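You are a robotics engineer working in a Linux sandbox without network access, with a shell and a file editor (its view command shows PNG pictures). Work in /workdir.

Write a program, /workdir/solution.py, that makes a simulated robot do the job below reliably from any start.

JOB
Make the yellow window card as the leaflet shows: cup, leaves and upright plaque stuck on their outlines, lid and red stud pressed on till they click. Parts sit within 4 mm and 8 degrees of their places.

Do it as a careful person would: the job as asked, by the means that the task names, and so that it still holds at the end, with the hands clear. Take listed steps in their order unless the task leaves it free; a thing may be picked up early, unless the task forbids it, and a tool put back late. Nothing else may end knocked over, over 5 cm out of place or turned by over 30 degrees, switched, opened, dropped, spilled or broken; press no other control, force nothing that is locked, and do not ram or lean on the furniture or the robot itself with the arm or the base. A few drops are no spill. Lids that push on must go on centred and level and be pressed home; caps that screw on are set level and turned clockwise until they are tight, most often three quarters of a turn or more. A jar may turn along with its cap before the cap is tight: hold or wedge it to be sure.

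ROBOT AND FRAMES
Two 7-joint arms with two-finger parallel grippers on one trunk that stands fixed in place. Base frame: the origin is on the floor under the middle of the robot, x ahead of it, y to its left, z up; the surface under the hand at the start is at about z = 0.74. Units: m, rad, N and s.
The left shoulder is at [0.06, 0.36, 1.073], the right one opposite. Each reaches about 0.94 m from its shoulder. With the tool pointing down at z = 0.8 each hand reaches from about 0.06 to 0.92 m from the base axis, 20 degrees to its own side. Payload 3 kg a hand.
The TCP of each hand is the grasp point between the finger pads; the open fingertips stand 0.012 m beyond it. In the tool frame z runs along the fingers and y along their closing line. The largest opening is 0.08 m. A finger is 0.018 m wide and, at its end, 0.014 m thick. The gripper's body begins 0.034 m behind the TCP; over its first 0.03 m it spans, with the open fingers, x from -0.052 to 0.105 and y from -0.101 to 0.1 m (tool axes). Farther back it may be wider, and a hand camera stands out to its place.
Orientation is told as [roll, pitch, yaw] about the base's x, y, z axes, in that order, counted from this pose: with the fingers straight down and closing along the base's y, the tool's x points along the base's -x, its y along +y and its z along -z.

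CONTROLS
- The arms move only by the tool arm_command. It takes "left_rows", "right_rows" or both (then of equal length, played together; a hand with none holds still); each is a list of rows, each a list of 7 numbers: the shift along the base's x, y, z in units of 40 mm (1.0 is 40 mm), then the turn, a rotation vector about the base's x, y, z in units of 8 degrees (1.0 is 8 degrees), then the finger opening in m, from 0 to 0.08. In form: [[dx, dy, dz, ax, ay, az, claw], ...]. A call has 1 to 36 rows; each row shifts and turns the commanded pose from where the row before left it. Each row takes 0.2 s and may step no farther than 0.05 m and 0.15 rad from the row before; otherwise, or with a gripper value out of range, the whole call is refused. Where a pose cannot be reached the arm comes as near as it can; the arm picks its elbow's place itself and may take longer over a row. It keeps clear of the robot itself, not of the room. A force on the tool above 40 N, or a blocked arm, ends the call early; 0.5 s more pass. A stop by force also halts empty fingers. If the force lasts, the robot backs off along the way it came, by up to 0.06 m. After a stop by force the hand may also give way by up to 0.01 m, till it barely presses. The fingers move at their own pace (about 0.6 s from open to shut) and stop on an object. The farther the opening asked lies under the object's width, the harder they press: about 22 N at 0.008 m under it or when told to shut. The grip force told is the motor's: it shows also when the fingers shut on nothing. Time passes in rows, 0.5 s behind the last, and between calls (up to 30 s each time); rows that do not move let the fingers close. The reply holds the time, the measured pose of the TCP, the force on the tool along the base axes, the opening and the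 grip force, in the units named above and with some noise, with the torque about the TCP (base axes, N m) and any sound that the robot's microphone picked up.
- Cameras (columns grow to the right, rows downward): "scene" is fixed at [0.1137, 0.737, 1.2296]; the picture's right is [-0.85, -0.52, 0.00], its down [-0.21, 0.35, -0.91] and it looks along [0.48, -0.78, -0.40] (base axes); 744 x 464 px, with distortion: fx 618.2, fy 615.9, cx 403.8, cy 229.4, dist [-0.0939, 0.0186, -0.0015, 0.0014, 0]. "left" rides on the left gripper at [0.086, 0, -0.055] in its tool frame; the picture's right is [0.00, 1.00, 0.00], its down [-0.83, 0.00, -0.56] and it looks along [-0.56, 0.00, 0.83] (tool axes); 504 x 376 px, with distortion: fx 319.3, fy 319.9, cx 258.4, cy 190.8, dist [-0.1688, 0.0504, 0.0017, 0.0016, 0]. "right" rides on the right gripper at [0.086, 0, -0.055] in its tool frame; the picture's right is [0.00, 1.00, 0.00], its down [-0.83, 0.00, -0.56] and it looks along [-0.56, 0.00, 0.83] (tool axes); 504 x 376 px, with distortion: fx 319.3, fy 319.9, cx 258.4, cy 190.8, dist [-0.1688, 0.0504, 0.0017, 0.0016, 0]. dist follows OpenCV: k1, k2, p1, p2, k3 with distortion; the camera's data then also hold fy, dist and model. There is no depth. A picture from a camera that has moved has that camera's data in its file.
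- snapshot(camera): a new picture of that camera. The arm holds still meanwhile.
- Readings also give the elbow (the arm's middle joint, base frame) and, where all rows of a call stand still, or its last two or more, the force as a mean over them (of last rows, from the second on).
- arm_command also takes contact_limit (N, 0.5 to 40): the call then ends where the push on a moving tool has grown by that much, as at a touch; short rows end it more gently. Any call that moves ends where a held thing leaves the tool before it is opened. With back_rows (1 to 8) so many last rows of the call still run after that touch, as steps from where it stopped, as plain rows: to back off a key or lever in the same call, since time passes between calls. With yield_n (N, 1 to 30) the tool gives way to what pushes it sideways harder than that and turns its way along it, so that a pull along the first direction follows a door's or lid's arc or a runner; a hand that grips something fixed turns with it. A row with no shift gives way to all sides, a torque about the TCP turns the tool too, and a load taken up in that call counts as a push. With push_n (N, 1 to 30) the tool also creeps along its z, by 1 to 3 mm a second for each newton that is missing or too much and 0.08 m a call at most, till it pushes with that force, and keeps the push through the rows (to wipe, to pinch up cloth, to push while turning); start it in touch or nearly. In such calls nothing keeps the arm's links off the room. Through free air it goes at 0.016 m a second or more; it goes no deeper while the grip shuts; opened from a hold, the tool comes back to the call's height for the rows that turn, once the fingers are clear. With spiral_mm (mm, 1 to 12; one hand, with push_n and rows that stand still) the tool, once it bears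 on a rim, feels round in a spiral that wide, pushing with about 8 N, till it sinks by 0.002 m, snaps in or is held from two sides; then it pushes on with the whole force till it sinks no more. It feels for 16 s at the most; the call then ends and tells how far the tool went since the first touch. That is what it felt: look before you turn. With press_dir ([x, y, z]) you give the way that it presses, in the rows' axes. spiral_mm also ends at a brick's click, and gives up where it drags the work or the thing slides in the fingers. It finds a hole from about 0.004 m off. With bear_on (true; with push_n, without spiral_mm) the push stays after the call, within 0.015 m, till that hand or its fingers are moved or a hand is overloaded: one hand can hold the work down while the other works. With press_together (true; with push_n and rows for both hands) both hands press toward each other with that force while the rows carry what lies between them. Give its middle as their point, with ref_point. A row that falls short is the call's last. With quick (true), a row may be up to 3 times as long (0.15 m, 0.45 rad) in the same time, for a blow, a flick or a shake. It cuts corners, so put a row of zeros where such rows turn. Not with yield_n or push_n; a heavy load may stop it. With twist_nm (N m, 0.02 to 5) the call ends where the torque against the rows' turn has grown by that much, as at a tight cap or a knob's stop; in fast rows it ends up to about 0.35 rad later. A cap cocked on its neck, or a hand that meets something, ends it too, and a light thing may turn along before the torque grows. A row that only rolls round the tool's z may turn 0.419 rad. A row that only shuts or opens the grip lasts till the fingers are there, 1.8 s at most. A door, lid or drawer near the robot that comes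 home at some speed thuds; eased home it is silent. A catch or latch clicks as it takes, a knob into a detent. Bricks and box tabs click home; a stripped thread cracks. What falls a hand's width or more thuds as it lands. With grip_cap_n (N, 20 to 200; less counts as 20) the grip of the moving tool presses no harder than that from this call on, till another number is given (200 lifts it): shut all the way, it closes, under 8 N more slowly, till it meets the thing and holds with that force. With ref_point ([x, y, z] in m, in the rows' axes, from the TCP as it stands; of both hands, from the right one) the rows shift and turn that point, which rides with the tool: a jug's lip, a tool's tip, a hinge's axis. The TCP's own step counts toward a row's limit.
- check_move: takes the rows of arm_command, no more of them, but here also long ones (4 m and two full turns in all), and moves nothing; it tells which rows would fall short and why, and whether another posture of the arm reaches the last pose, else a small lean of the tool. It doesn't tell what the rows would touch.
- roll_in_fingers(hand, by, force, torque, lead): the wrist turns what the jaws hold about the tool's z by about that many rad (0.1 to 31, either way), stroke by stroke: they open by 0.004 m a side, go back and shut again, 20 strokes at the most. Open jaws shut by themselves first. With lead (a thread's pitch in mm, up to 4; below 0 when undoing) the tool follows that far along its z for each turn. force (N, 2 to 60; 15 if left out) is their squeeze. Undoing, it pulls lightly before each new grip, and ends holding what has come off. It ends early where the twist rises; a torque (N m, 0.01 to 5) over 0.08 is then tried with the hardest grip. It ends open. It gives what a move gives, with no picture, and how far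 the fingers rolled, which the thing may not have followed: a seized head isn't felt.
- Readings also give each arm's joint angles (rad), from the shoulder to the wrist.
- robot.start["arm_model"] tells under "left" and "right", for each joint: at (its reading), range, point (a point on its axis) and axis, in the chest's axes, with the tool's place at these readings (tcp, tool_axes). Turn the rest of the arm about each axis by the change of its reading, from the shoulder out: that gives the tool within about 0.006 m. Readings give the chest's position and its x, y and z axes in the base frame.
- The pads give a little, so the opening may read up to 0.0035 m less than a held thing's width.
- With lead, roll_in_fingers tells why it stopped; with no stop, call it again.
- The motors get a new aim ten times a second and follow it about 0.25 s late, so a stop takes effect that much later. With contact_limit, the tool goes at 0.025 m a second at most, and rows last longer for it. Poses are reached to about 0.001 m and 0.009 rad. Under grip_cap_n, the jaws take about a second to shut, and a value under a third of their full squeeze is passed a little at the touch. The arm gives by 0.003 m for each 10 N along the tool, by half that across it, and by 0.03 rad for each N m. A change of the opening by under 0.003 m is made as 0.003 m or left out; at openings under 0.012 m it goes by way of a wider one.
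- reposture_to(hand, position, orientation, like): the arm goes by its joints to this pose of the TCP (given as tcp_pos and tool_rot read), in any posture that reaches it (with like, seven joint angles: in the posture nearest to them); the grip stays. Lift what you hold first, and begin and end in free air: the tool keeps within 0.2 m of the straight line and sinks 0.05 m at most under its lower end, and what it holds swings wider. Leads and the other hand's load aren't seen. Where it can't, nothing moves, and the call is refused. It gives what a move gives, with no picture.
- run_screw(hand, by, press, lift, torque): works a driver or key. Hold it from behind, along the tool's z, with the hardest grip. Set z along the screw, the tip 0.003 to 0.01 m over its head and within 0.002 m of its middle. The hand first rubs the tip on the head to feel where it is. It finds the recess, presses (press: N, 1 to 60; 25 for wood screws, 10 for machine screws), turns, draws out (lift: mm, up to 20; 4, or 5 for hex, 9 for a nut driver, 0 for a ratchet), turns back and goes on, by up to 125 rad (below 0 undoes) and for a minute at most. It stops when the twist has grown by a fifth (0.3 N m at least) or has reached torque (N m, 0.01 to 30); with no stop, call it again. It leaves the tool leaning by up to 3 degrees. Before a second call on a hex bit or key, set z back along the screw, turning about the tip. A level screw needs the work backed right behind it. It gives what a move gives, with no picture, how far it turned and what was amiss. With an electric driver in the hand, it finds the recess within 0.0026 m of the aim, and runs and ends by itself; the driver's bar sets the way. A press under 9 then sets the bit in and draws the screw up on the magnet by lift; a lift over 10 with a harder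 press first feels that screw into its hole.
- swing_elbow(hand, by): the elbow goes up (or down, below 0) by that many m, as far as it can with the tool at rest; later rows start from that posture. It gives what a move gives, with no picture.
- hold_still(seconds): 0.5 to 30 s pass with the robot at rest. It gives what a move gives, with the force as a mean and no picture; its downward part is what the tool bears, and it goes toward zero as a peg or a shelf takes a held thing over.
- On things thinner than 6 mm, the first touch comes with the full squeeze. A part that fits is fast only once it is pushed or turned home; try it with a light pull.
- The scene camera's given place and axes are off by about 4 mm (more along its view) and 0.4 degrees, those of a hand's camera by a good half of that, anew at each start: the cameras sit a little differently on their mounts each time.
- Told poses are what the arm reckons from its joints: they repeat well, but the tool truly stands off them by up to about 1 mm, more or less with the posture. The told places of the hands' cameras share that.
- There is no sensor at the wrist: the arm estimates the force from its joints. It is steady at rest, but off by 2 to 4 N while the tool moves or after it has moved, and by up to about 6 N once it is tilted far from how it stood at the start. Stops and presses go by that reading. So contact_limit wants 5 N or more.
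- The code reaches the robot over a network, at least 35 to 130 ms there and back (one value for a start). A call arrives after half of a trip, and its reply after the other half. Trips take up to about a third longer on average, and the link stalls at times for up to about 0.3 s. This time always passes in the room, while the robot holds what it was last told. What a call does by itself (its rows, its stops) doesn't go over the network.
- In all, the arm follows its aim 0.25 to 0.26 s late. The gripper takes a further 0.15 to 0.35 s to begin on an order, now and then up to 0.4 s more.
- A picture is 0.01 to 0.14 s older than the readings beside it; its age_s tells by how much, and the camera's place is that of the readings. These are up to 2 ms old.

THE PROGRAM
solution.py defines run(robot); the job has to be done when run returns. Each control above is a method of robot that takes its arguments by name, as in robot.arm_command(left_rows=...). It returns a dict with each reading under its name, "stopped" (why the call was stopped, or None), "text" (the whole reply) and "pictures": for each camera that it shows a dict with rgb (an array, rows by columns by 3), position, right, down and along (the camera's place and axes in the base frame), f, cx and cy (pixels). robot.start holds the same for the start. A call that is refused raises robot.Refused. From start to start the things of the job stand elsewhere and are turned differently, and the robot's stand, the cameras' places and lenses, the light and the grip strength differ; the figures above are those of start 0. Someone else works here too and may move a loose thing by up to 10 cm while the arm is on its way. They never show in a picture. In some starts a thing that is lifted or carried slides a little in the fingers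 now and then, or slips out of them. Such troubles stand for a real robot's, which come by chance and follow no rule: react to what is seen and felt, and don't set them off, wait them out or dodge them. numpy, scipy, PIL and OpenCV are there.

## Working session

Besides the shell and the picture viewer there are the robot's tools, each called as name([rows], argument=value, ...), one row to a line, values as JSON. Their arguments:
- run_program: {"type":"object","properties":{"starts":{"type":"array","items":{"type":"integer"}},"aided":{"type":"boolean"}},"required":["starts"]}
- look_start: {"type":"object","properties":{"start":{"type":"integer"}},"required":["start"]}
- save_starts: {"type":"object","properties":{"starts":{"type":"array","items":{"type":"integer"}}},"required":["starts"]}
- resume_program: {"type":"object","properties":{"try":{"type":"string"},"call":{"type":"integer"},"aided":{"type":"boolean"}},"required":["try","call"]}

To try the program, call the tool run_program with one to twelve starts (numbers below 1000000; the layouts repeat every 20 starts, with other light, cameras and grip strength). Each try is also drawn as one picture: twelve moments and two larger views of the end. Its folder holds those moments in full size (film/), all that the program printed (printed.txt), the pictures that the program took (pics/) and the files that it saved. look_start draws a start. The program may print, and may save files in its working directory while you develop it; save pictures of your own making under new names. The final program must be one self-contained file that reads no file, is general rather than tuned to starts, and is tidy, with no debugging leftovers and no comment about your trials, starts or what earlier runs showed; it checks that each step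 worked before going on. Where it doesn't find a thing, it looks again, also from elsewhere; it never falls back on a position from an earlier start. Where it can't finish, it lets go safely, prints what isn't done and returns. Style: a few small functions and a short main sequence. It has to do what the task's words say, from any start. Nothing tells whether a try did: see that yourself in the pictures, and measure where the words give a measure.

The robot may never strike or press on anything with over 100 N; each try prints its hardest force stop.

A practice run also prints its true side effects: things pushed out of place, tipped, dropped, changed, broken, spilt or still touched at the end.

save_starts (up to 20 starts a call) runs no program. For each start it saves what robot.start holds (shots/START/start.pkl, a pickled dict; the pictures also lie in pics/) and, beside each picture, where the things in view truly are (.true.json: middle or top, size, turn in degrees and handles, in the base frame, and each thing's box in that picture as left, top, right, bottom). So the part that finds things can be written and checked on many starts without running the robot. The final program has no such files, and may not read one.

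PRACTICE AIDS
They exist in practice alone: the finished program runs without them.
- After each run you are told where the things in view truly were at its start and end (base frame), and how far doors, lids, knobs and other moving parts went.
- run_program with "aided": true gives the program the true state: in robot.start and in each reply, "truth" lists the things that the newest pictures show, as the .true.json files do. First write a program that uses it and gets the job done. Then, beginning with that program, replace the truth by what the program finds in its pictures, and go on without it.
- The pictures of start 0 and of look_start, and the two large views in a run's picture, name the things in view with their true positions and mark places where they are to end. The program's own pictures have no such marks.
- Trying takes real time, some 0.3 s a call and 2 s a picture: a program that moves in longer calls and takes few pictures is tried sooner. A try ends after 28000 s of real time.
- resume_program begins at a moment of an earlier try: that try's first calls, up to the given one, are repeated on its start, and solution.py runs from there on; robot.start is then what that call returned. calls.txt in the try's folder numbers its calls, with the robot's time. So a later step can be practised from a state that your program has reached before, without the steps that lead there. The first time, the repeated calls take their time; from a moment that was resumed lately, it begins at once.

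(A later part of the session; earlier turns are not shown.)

```bash
cd /workdir; cat dev/p2.py
```

```text
# ---------------------------------------------------------------- one hand

class Hand:
    """An arm with its gripper and camera, and the thing that it holds."""

    def __init__(self, robot, side):
        self.robot, self.side = robot, side
        self.sign = 1 if side == 'left' else -1
        self.shoulder = np.array([0.06, 0.36 * self.sign, 1.073])
        self.home, self.ready = pose(0.38, 0.35 * self.sign, 1.0), pose(0.57, 0.33 * self.sign, 0.95)
        self.opening, self.bumps = 0.08, []
        self.kind = self.grip = self.held = None
        self.busy = self.clicked = False
        self.read(robot.start)
        self.mount = mounting_error(robot.start['pictures'][side], self.pose)

    def read(self, reply):
        roll, pitch, yaw = np.degrees(reply[self.side + '_tool_rot'])
        self.pose = pose(*reply[self.side + '_tcp_pos'], yaw, -pitch, roll)
        self.width, self.stopped = reply[self.side + '_width'], bool(reply.get('stopped'))
        for sound in re.findall('snap|pop', str(reply.get('heard'))):
            self.clicked = sound == 'snap'

    def look(self):
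        return View(self.robot.snapshot(camera=self.side)['pictures'][self.side], self.mount)

    def attitude(self, of):
        """Yaw, lean and roll, with the yaw counted within the wrist's range."""
        yaw, lean, roll = angles(of)
        return np.array([wrap(yaw, -65 * self.sign), lean, roll])

    def strain(self, goal):
        """How far the pose lies beyond comfortable reach or on the other hand's side, in mm and degrees."""
        arm = goal[:3, 3] + 0.207 * goal[:3, 2] - self.shoulder
        wrist = 1000 * np.hypot(arm @ goal[:3, 2], np.linalg.norm(arm @ goal[:3, :2]) - 0.088)
        twist = self.attitude(goal)[0] - np.degrees(np.arctan2(arm[1], arm[0])) + 45 * self.sign
        across = -1000 * self.sign * goal[1, 3]
        return np.maximum([wrist - 708, (wrist - 690) / 10, abs(twist) - 150, across - 170, across / 200], 0).sum()

    def send(self, rows, **options):
        """Plays the rows; tells whether they were stopped."""
        for first in range(0, len(rows), 36):
            part = [[*map(float, row), self.opening] for row in rows[first:first + 36]]
            self.read(self.robot.arm_command(**{self.side + '_rows': part}, **options))
            if self.stopped:
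                return True
        return False

    def move(self, *path, step=0.035, **options):
        """Goes through the poses, step metres a row; tells whether it was stopped."""
        rows, start = [], self.pose
        for goal in path:
            shift, a, b = goal[:3, 3] - start[:3, 3], self.attitude(start), self.attitude(goal)
            count = int(max(np.linalg.norm(shift) / step, np.linalg.norm(b - a) / 7.5)) + 1
            turns = [pose(0, 0, 0, *between)[:3, :3] for between in np.linspace(a, b, count + 1)]
            rows += [[*shift / count / 0.04, *Rotation.from_matrix(new @ old.T).as_rotvec(degrees=True) / 8]
                     for old, new in zip(turns, turns[1:])]
            start = goal
        return self.send(rows + [np.zeros(6)], **options)

    def parked(self):
        return gap(self.pose, self.home) < 0.01

    def raise_elbow(self):
        self.read(self.robot.swing_elbow(hand=self.side, by=0.3))

    def swing_to(self, goal):
        """Goes to an upright pose by the joints, so that the elbow ends on top however it has drifted."""
        with suppress(self.robot.Refused):
            self.read(self.robot.reposture_to(hand=self.side, position=goal[:3, 3].tolist(),
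                                              orientation=[0, 0, 0], like=[0, 0.1, 0, 2.3, 0, 0.7, 0]))

    def touch(self, goal, force=6):
        """Eases toward the pose till it meets something; tells whether it did."""
        return self.move(goal, step=0.0016, contact_limit=force)

    def press(self, force, **options):
        self.send(np.zeros((8, 6)), push_n=force, press_dir=[0, 0, -1], **options)

    def set_fingers(self, opening):
        self.opening = opening
        self.send(np.zeros((2, 6)), grip_cap_n=20 if self.kind == 'cup' else 200)

    def close_on(self, kind, grip):
        self.kind, self.grip, self.held = kind, grip, np.linalg.inv(grip.pose)
        self.set_fingers(0)

    def holds(self):
        if self.kind and abs(self.width - self.grip.width) > 0.004:
            self.kind = None
        return self.kind is not None

    def lift(self, height):
        self.move(raised(self.pose, height), step=0.015)

    def take(self, kind, thing, grip, peel=False):
        """Comes down on the thing, grips, peels it off if glued and lifts; tells whether it holds it."""
        goal = thing @ grip.pose
        self.move(raised(goal, 0.02), step=0.01)
        if self.move(goal, step=0.005, contact_limit=8):
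            if self.pose[2, 3] > goal[2, 3] + 0.0035:
                self.bumps += list(carry(goal, fingertips(grip)))
                self.lift(0.03)
                return False
            self.lift(0.001)
        self.close_on(kind, grip)
        if self.holds():
            tilted = [raised(self.pose, 0.008) @ pose(roll=12)] if peel else []
            self.move(*tilted, raised(self.pose, 0.035), step=0.015)
        if not self.holds():
            self.release()
        return self.holds()

    def set_down(self, goal):
        """Comes down on the pose till the held thing or the fingers touch; tells whether they did."""
        self.move(raised(goal, 0.009), step=0.005)
        return self.touch(raised(goal, -0.009))

    def release(self):
        """Takes the load off and opens by stages, so that the pads do not drag the thing."""
        self.lift(0.001)
        self.kind = None
        for opening in np.minimum(self.width + np.array([0.0035, 0.012]), 0.08):
            self.set_fingers(float(opening))
        self.lift(0.04)


# ---------------------------------------------------------------- where things go and how they are gripped

RING, POST = pose(0, 0.030, 0.0013), pose(0.037, -0.020, 0.003)
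LEAVES = pose(-0.016, -0.027, 0.0026, yaw=-35), pose(0.013, -0.033, 0.0026, yaw=35)
PLAQUE = pose(0, -0.060, 0.0026, yaw=90)
CUP_FLOOR, LID_SEAT = 0.003, 0.009
LID = raised(RING, LID_SEAT)
TOPS = {'cup': 0.0165, 'lid': 0.010, 'stud': 0.009, 'leaf': 0.005, 'plaque': 0.005}

# The width between the pads, the opening on the way down, the fingertips' height over the foot,
# and the hand's pose in the frame of the thing.
Grip = namedtuple('Grip', 'width opening tips pose spare', defaults=(pose(), False))
GRIPS = {'cup': Grip(0.0475, 0.066, 0.003), 'lid': Grip(0.0545, 0.072, 0.002),
         'bead': Grip(0.015, 0.032, 0.004), 'stud': Grip(0.016, 0.032, 0.002),
         'leaf': Grip(0.012, 0.028, 0.0), 'plaque': Grip(0.055, 0.07, 0.0005)}
# A spare grip serves only to move a thing that is hemmed in to a free spot.
SPARE = {'leaf': [Grip(0.012, 0.02, 0.0, pose(x), True) for x in (0, -0.007, 0.007)]
         + [Grip(0.025, 0.036, 0.0, pose(0, y, yaw=90), True) for y in (0, -0.005, 0.005)],
         'plaque': [Grip(0.015, 0.026, 0.0005, pose(0, y, yaw=90), True) for y in (0, -0.02, 0.02)]}
# A leaf or plaque that is not face up has its y along it; one hand takes its ends, the other its sides.
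BY_ENDS = {'leaf': Grip(0.025, 0.04, 0.001, spare=True), 'plaque': Grip(0.055, 0.07, 0.001, spare=True)}
BY_SIDES = Grip(0.0135, 0.028, 0.001, pose(yaw=90))
AROUND = tuple(range(-180, 180, 10))
LEANS = 0, 8, 15, 24, -8, -15, -22, -30
# The underside of the gripper's body: the bar along the fingers' way and the one that bears the camera.
BODY = (oblong(20, 100, 34)[:, 0, :3],
        edges([(52, 18, 36), (-101, 12, 43), (-101, -12, 43), (52, -18, 36), (52, 18, 36)])[:, 0, :3])


def gripping(grip, yaw, lean):
    """The grip turned and leaned so that the thing lies near the fingertips' low corner."""
    back = np.clip(0.00025 * lean, -0.005, 0.005)
    rise = (0.009 - abs(back)) * abs(np.sin(np.radians(lean)))
    return grip._replace(pose=grip.pose @ pose(0, 0, grip.tips + rise, yaw, lean) @ pose(back, 0, 0.012))


def alike(kind):
    """The turns that leave a thing as it is."""
    return {'leaf': (0, 180), 'plaque': (0,)}.get(kind, AROUND)


def fingertips(grip):
    return np.array([(0, side * (grip.opening / 2 + 0.007), -0.012) for side in (-1, 1)])


def hand_points(grip):
    """The outermost points of the open hand."""
    tips = [(x, y, -0.012) for x in (-0.009, 0, 0.009)
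            for y in np.linspace(grip.width / 2 + 0.003, grip.opening / 2 + 0.014, 6)]
    finger = np.array(tips + [(0, grip.opening / 2 + 0.03, 0.015)])
    return np.vstack([finger, finger * [1, -1, 1], *BODY])


# ---------------------------------------------------------------- the bench

class Bench:
    """Both hands and what they have seen."""

    def __init__(self, robot):
        self.left, self.right = self.hands = Hand(robot, 'left'), Hand(robot, 'right')
        self.things = {kind: [] for kind in GRIPS}
        self.board = self.card = self.rails = None
        self.card_kind, self.cup = 'card', RING

    # -- knowing where things are

    def survey(self, round_=0):
        """Pictures the whole board with the free hands, from other places in each round."""
        views = []
        for hand in (hand for hand in self.hands if not hand.busy):
            side = (0.21, 0.12, 0.3)[round_] * hand.sign
            hand.opening = hand.opening if hand.kind else 0.08
            for x, lean in ((0.70, -10), (0.55, -28)):
                self.travel(hand, pose(x + 0.03 * round_, side, 1.04 - 0.03 * round_, lean=lean))
                views.append(hand.look())
        if self.board is None:
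            self.board = find_board(views)
        self.note(views, GRIPS)
        self.card = next(iter(find(views, self.card_kind, self.board)), self.card)
        if self.rails is None:
            self.rails = [(kind, raised(t, -TOPS[kind])) for kind in SPARE for t in self.things[kind]
                          if t[2, 3] > BOARD + 0.004]
        return views

    def note(self, views, kinds):
        """Replaces what was known of these kinds by what the pictures show."""
        for kind in kinds:
            seen = find(views, kind, self.board, self.things[kind])
            unseen = [t for t in self.things[kind]
                      if nearest(seen, t, 0.015) is None and not any(view.shows(t) for view in views)]
            self.things[kind] = seen + unseen

    def forget(self, place, kinds):
        for kind in kinds:
            self.things[kind] = [t for t in self.things[kind] if gap(t, place) > 0.005]

    def loose(self, kind, place):
        """The things of this kind that are not in the cup or on another outline than the place."""
        taken, reach = ([RING], 0.028) if kind == 'bead' else ([p for p in LEAVES if p is not place], 0.007)
        return [thing for thing in self.things[kind]
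                if kind not in ('bead', 'leaf') or nearest(taken, within(self.card, thing), reach) is None]

    def locate(self, kind, place=None):
        """A loose thing of this kind; looks for it and for the card where they are not known."""
        for round_ in range(TRIES + 1):
            if self.card is not None and self.loose(kind, place):
                return self.loose(kind, place)[0]
            if round_ < TRIES:
                views = self.survey(round_ % 3)
                if kind in BY_ENDS:
                    self.turn_up(kind, views)
        raise Unfinished(f'no {kind} is in sight' if self.card is not None else 'the card is not in sight')

    def track_card(self, view):
        """Brings the card's pose up to date; tells whether it lies about where it did and fits best there."""
        card, share = measure(view, self.card_kind, self.card, self.board)
        rival = max((seen for _, seen in matches(view, self.card_kind, self.board)), default=0)
        if share > max(LOOKS[self.card_kind].share / 2, rival - 0.05) and gap(card, self.card) < 0.01:
            self.card = card
            return True
        return False

    def find_card(self, hand):
        """Finds the card from above its last place, or else anywhere on the board."""
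        for round_ in range(4):
            x, y = self.card[:2, 3]
            self.travel(hand, pose(min(x, 0.72), y, BOARD + 0.2, lean=-8))
            for card in find([hand.look()], self.card_kind, self.board)[:1]:
                self.card = card
                return
            if round_ < 3:
                self.survey(round_)
        raise Unfinished('the card is not in sight')

    # -- keeping clear

    def standing(self):
        """Kinds and poses of all that stands on the board; a rail counts as what first lay on it."""
        return self.rails + [(kind, thing) for kind, things in self.things.items() for thing in things]

    def free_spot(self, near, beside=(-0.12, 0.12)):
        """The bare spot of the board that is closest to a place, within a range of y from it."""
        ys = np.arange(*np.clip(near[1, 3] + beside, -0.3, 0.3), 0.02)
        others = [thing for _, thing in self.standing()]
        others += [self.card @ pose(u, v) for u in np.arange(-0.15, 0.06, 0.05) for v in (-0.075, 0, 0.075)
                   if u > -0.06 or self.card_kind == 'card']
        spots = [pose(x, y, BOARD) for x in np.arange(self.board[0, 0] + 0.03, 0.72, 0.02) for y in ys]
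        return min(spots, key=lambda spot: gap(spot, near) + 5 * max(0.07 - gap(spot, nearest(others, spot)), 0))

    def relief(self, but):
        """A function that gives the height of what stands under points, leaving out one place."""
        grid = plane((0.2, 1.1), (-0.7, 0.7), 0, 0.002)
        x, far = grid[..., 0], self.board[0, 1]
        height = np.where(over(self.board, grid), BOARD, TABLE)
        u, v, _ = np.moveaxis(carry(np.linalg.inv(self.card), grid), -1, 0)
        if self.card_kind == 'card':
            height = np.where((abs(u + 0.1) < 0.05) & (abs(v) < 0.075), BOARD - 0.22 * (u + 0.05), height)
        height = np.float32(np.maximum(height, TABLE + 1.7 * (x - max(far + 0.015, but[0, 3] + 0.02))))
        shapes = [carry(thing, LOOKS[kind].outline[:, 0, :3]) for kind, thing in self.standing()
                  if gap(thing, but) > 0.007]
        shapes += [carry(raised(hand.pose, 0.2), bar) for hand in self.hands if hand.busy for bar in BODY]
        for shape in sorted(shapes, key=lambda shape: shape[0, 2]):
            cells = np.rint((shape - grid[0, 0])[:, 1::-1] / 0.002).astype(np.int32)
            cv2.fillConvexPoly(height, cv2.convexHull(cells), shape[0, 2])
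        layers = np.dstack([cv2.dilate(height, cv2.getStructuringElement(cv2.MORPH_ELLIPSE, (n, n))) for n in (3, 5, 9)])
        return lambda points: layers[tuple(np.clip(np.rint((points[:, :2] - grid[0, 0, :2]) / 0.002).astype(int),
                                                   0, np.array(height.shape) - 1).T)]

    def cost(self, hand, grip, goal, relief):
        """How awkward a hand pose is: out of reach, in the way of things, blocked before, or turned far."""
        points = carry(goal, hand_points(grip))
        crowding = np.maximum(relief(points) - points[:, 2:], 0).max(0) @ [4000, 1500, 500]
        for bump in hand.bumps:
            crowding += 3000 * max(0.015 - np.linalg.norm(carry(goal, fingertips(grip)) - bump, axis=1).min(), 0)
        yaw, lean, roll = hand.attitude(goal)
        return 5 * hand.strain(goal) + crowding + 0.02 * abs(yaw) + 0.25 * (abs(lean) + abs(roll)) + 25 * grip.spare

    def plan_grasp(self, hand, kind, thing, place, leans, rigid=False):
        """The cost of the grip that serves best both at the thing and at its place, and that grip."""
        here, there = self.relief(thing), self.relief(place)
        options = []
        for way, lean in product([GRIPS[kind], *SPARE.get(kind, ())], leans):
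            grips = [gripping(way, yaw, lean) for yaw in ((0, 180) if kind in SPARE else AROUND)]
            taking = np.array([self.cost(hand, way, thing @ grip.pose, here) for grip in grips])
            if not way.spare:
                placing = np.array([self.cost(hand, way, place @ grip.pose, there) for grip in grips])
            turning = [0.01 * np.abs(hand.attitude(thing @ g.pose) - hand.attitude(hand.pose)).sum() for g in grips]
            free = len(alike(kind)) > 1 and not rigid
            options += zip(taking + turning + (placing.min() if free else placing), grips)
        return min(options, key=lambda option: option[0])

    def handiest(self, thing, grips):
        """The hand and the grip that are least awkward at the thing."""
        relief = self.relief(thing)
        return min(product(self.hands, grips), key=lambda way: self.cost(*way, thing @ way[1].pose, relief))

    def other(self, hand):
        return self.right if hand is self.left else self.left

    def turning_place(self, hand, at):
        """The pose drawn in to where the hand turns freely: within reach, clear of the leaflet and a busy hand."""
        other, arm = self.other(hand), at[:2, 3] - hand.shoulder[:2]
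        reach = 0.77 - 0.207 * np.linalg.norm(at[:2, 2])
        limits = (np.inf if self.board is None else self.board[0, 1] - 0.07,
                  other.pose[1, 3] - 0.17 if other.busy else np.inf)
        return pose(*np.minimum(hand.shoulder[:2] + arm * min(reach / np.linalg.norm(arm), 1), limits) - at[:2, 3]) @ at

    def park(self, hand):
        if not hand.parked():
            self.cross(hand, hand.ready)
            hand.swing_to(hand.home)
            self.cross(hand, hand.home)

    def travel(self, hand, goal):
        """Goes to the pose; the other hand makes way unless it is busy."""
        if not self.other(hand).busy:
            self.park(self.other(hand))
        if hand.parked():
            hand.swing_to(hand.ready)
        self.cross(hand, goal)

    def cross(self, hand, goal):
        """Moves high over the board."""
        path = [raised(p, max(BOARD + CARRY + 0.015 - p[2, 3], 0)) for p in (hand.pose, goal)]
        if np.abs(hand.attitude(goal) - hand.attitude(hand.pose)).max() > 20:
            path[1:1] = [self.turning_place(hand, p) for p in path]
        for _ in range(3):
            if not hand.move(*path, goal) and np.linalg.norm((hand.pose - goal)[:3, 3]) < 0.004:
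                return
            if hand.stopped:
                hand.lift(0.02)
                hand.raise_elbow()
            path = []
        raise Unfinished(f'the {hand.side} hand cannot get where it has to go')

    # -- taking and setting down

    def pick(self, kind, place, leans=LEANS):
        """Takes up a loose thing of this kind, for a place on the card; gives the hand that holds it."""
        for attempt in range(1, 2 * TRIES):
            thing = self.locate(kind, place)
            goal = self.card @ place
            plans = {h: self.plan_grasp(h, kind, thing, goal, leans) for h in self.hands if not h.busy}
            hand = min(plans, key=lambda h: plans[h][0])
            if plans[hand][0] > 1000 / attempt:
                break
            hand.opening = plans[hand][1].opening
            self.travel(hand, raised(thing @ plans[hand][1].pose, HOVER))
            view = hand.look()
            self.note([view], GRIPS)
            thing = nearest(self.loose(kind, place), thing, 0.02)
            if thing is None:
                continue
            if self.grasp(hand, kind, thing, self.plan_grasp(hand, kind, thing, goal, leans)[1], view):
                self.left.bumps, self.right.bumps = [], []
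                if not hand.grip.spare:
                    return hand
                self.set_aside(hand, self.free_spot(thing))
        raise Unfinished(f'the {kind} cannot be picked up')

    def grasp(self, hand, kind, thing, grip, high_view):
        """Takes a last look from close by, grips and lifts; tells whether the hand holds the thing."""
        hand.opening = grip.opening
        self.travel(hand, raised(thing @ grip.pose, CLOSE))
        view = hand.look()
        self.note([view], [kind])
        close = nearest(self.things[kind], thing, 0.006)
        if close is None or close is thing:
            self.forget(thing, [kind])
            close = pinpoint([high_view, view], kind, thing)
        if close is None:
            return False
        if kind == 'leaf':
            close = max(close, close @ pose(yaw=180), key=lambda t: t[:3, 0] @ thing[:3, 0])
        glued = kind not in ('bead', 'stud') and (abs(within(self.card, close)[:2, 3]) < (0.05, 0.075)).all()
        if not hand.take(kind, close, grip, peel=glued):
            return False
        if glued and not self.track_card(hand.look()):
            hand.set_down(close @ grip.pose)
            hand.release()
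            self.find_card(hand)
            return False
        if not LOOKS[kind].period:
            hand.held = hand.held @ pose(yaw=angles(grip.pose)[0])
        self.forget(close, GRIPS)
        return True

    def set_aside(self, hand, spot):
        kind, goal = hand.kind, spot @ self.plan_placing(hand, spot, AROUND) @ np.linalg.inv(hand.held)
        self.travel(hand, raised(goal, CLOSE))
        hand.set_down(goal)
        hand.release()
        hand.lift(0.035)
        self.note([hand.look()], [kind])

    def turn_up(self, kind, views):
        """Finds a leaf or plaque that shows its bare wood, makes sure from right above and turns it."""
        seen = partial(bare_wood, length=BY_ENDS[kind].width + 0.002, board=self.board, cup=self.card @ RING)
        above = [Grip(0, 0.08, 0, pose(yaw=yaw) @ pose(0.05, 0, 0.07, lean=-25)) for yaw in AROUND]
        for rough, _ in chain(*map(seen, views)):
            hand, grip = self.handiest(rough, above)
            hand.opening = grip.opening
            self.travel(hand, rough @ grip.pose)
            for thing, width in seen(hand.look()):
                if gap(thing, rough) < 0.03:
                    return self.turn(kind, thing, on_edge=width < 0.009)

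    def turn(self, kind, thing, on_edge):
        """Lays a thing down that stands on its edge; else turns it over from hand to hand."""
        ways = [way._replace(pose=way.pose @ pose(x)) for way in (BY_ENDS[kind], BY_SIDES)[:2 - on_edge]
                for x in (0, -0.004, 0.004) if way.spare or not x]
        hand, grip = self.handiest(thing, [gripping(*way) for way in product(ways, (0, 180), (0, -15))])
        hand.opening = grip.opening
        self.travel(hand, raised(thing @ grip.pose, CLOSE))
        if not hand.take(kind, thing, grip):
            return
        if on_edge:
            hand.held = pose(0, 0, -0.018, lean=40)
        else:
            hand = self.hand_over(hand, BY_SIDES if grip.spare else BY_ENDS[kind])
            thing = pose(0.55, 0.03 * hand.sign)
        if hand.holds():
            self.set_aside(hand, self.free_spot(thing))

    def hand_over(self, giver, way):
        """The hands meet tip to tip, level and crosswise; gives the one that has the thing then."""
        taker, meeting = self.other(giver), pose(max(self.board[0, 0] + 0.1, 0.58), 0.13, 0.92)
        apart = {hand: meeting @ pose(y=0.15 * hand.sign) for hand in self.hands}
        self.travel(giver, raised(apart[giver], -0.1))
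        giver.move(apart[giver], meeting @ pose(lean=45 * giver.sign, roll=-90 * giver.sign))
        if giver.holds():
            thing = giver.pose @ giver.held @ pose(z=TOPS[giver.kind], roll=180)
            grip = min((gripping(way, yaw, 0) for yaw in (0, 180)), key=lambda g: abs(angles(thing @ g.pose)[0]))
            taker.opening = grip.opening
            taker.move(apart[taker], thing @ grip.pose @ pose(z=0.05))
            taker.move(thing @ grip.pose, step=0.005, contact_limit=10)
            taker.close_on(giver.kind, grip)
        empty, keeper = (giver, taker) if taker.holds() else (taker, giver)
        empty.kind = None
        empty.set_fingers(0.08)
        for hand in empty, keeper:
            hand.move(hand.pose @ pose(z=0.05), apart[hand])
            hand.raise_elbow()
        return keeper

    def check_hold(self, hand, view):
        """Measures how the thing sits in the fingers; tells whether it is still there."""
        if not hand.holds():
            return False
        look, held = LOOKS[hand.kind], hand.pose @ hand.held
        spread = (2, 1, 1.5, 4 if look.period else 0.1, 4, 1)
        fits = [fit([view], look, raised(held, -slid), spread, 0.004) for slid in (0, 0.003, 0.006)]
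        thing, share = max(fits, key=lambda f: f[1] + 0.25 * (f is fits[0]))
        if share > 0.3:
            hand.held = within(hand.pose, thing)
        return True

    def plan_placing(self, hand, place, turns=None):
        """The turn of the place that is handiest for the held thing."""
        relief, grip = self.relief(place), np.linalg.inv(hand.held)
        return min((pose(yaw=yaw) for yaw in turns or alike(hand.kind)),
                   key=lambda turn: self.cost(hand, hand.grip, place @ turn @ grip, relief))

    def bring(self, hand, place, turns=None, aim=None):
        """Lines the held thing up over a place on the card; gives the hand's pose for setting it there.

        aim, given the picture from high above, may shift the place. Gives None if the thing is lost.
        """
        for _ in range(TRIES):
            turn = self.plan_placing(hand, self.card @ place, turns)
            for height in (HOVER if aim else CARRY, 0.015):
                self.travel(hand, raised(self.card @ place @ turn @ np.linalg.inv(hand.held), height))
                view = hand.look()
                if not self.check_hold(hand, view):
                    return None
                if not self.track_card(view):
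                    self.find_card(hand)
                    break
                if aim and height == HOVER:
                    place = aim(view)
            else:
                return self.card @ place @ turn @ np.linalg.inv(hand.held)
        raise Unfinished('the card cannot be made out from close by')

    def inspect(self, hand, kind, place):
        """Looks down on the card from over the hand; gives the things near the place, in its frame."""
        hand.lift(BOARD + 0.1 - hand.pose[2, 3])
        view = hand.look()
        if not self.track_card(view):
            self.find_card(hand)
            view = hand.look()
        self.note([view], [kind])
        place = self.card @ place
        if kind == 'bead':
            return beads_on(view, place)
        near = [place] + [thing for thing in self.things[kind] if gap(thing, place) < 0.02]
        fits = [settle(view, kind, thing, place[2, 3]) for thing in near]
        return [within(place, thing) for thing in distinct(fits, LOOKS[kind])]

    def press_on(self, hand, kind, place, force=10):
        """Presses on a thing's top with the fingertips: shut, or as wide as the cup's rim."""
        yaw, lean, roll = angles(hand.pose)
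        top = raised(self.card @ place, TOPS[kind])
        top = pose(*top[:3, 3], yaw, lean, roll) @ pose(np.clip(0.001 * lean, -0.009, 0.009), 0, 0.012)
        hand.opening = 0.036 if kind == 'cup' else 0.0
        self.travel(hand, raised(top, 0.015))
        felt = hand.set_down(top)
        if felt:
            hand.press(force)
        hand.lift(0.04)
        return felt
```

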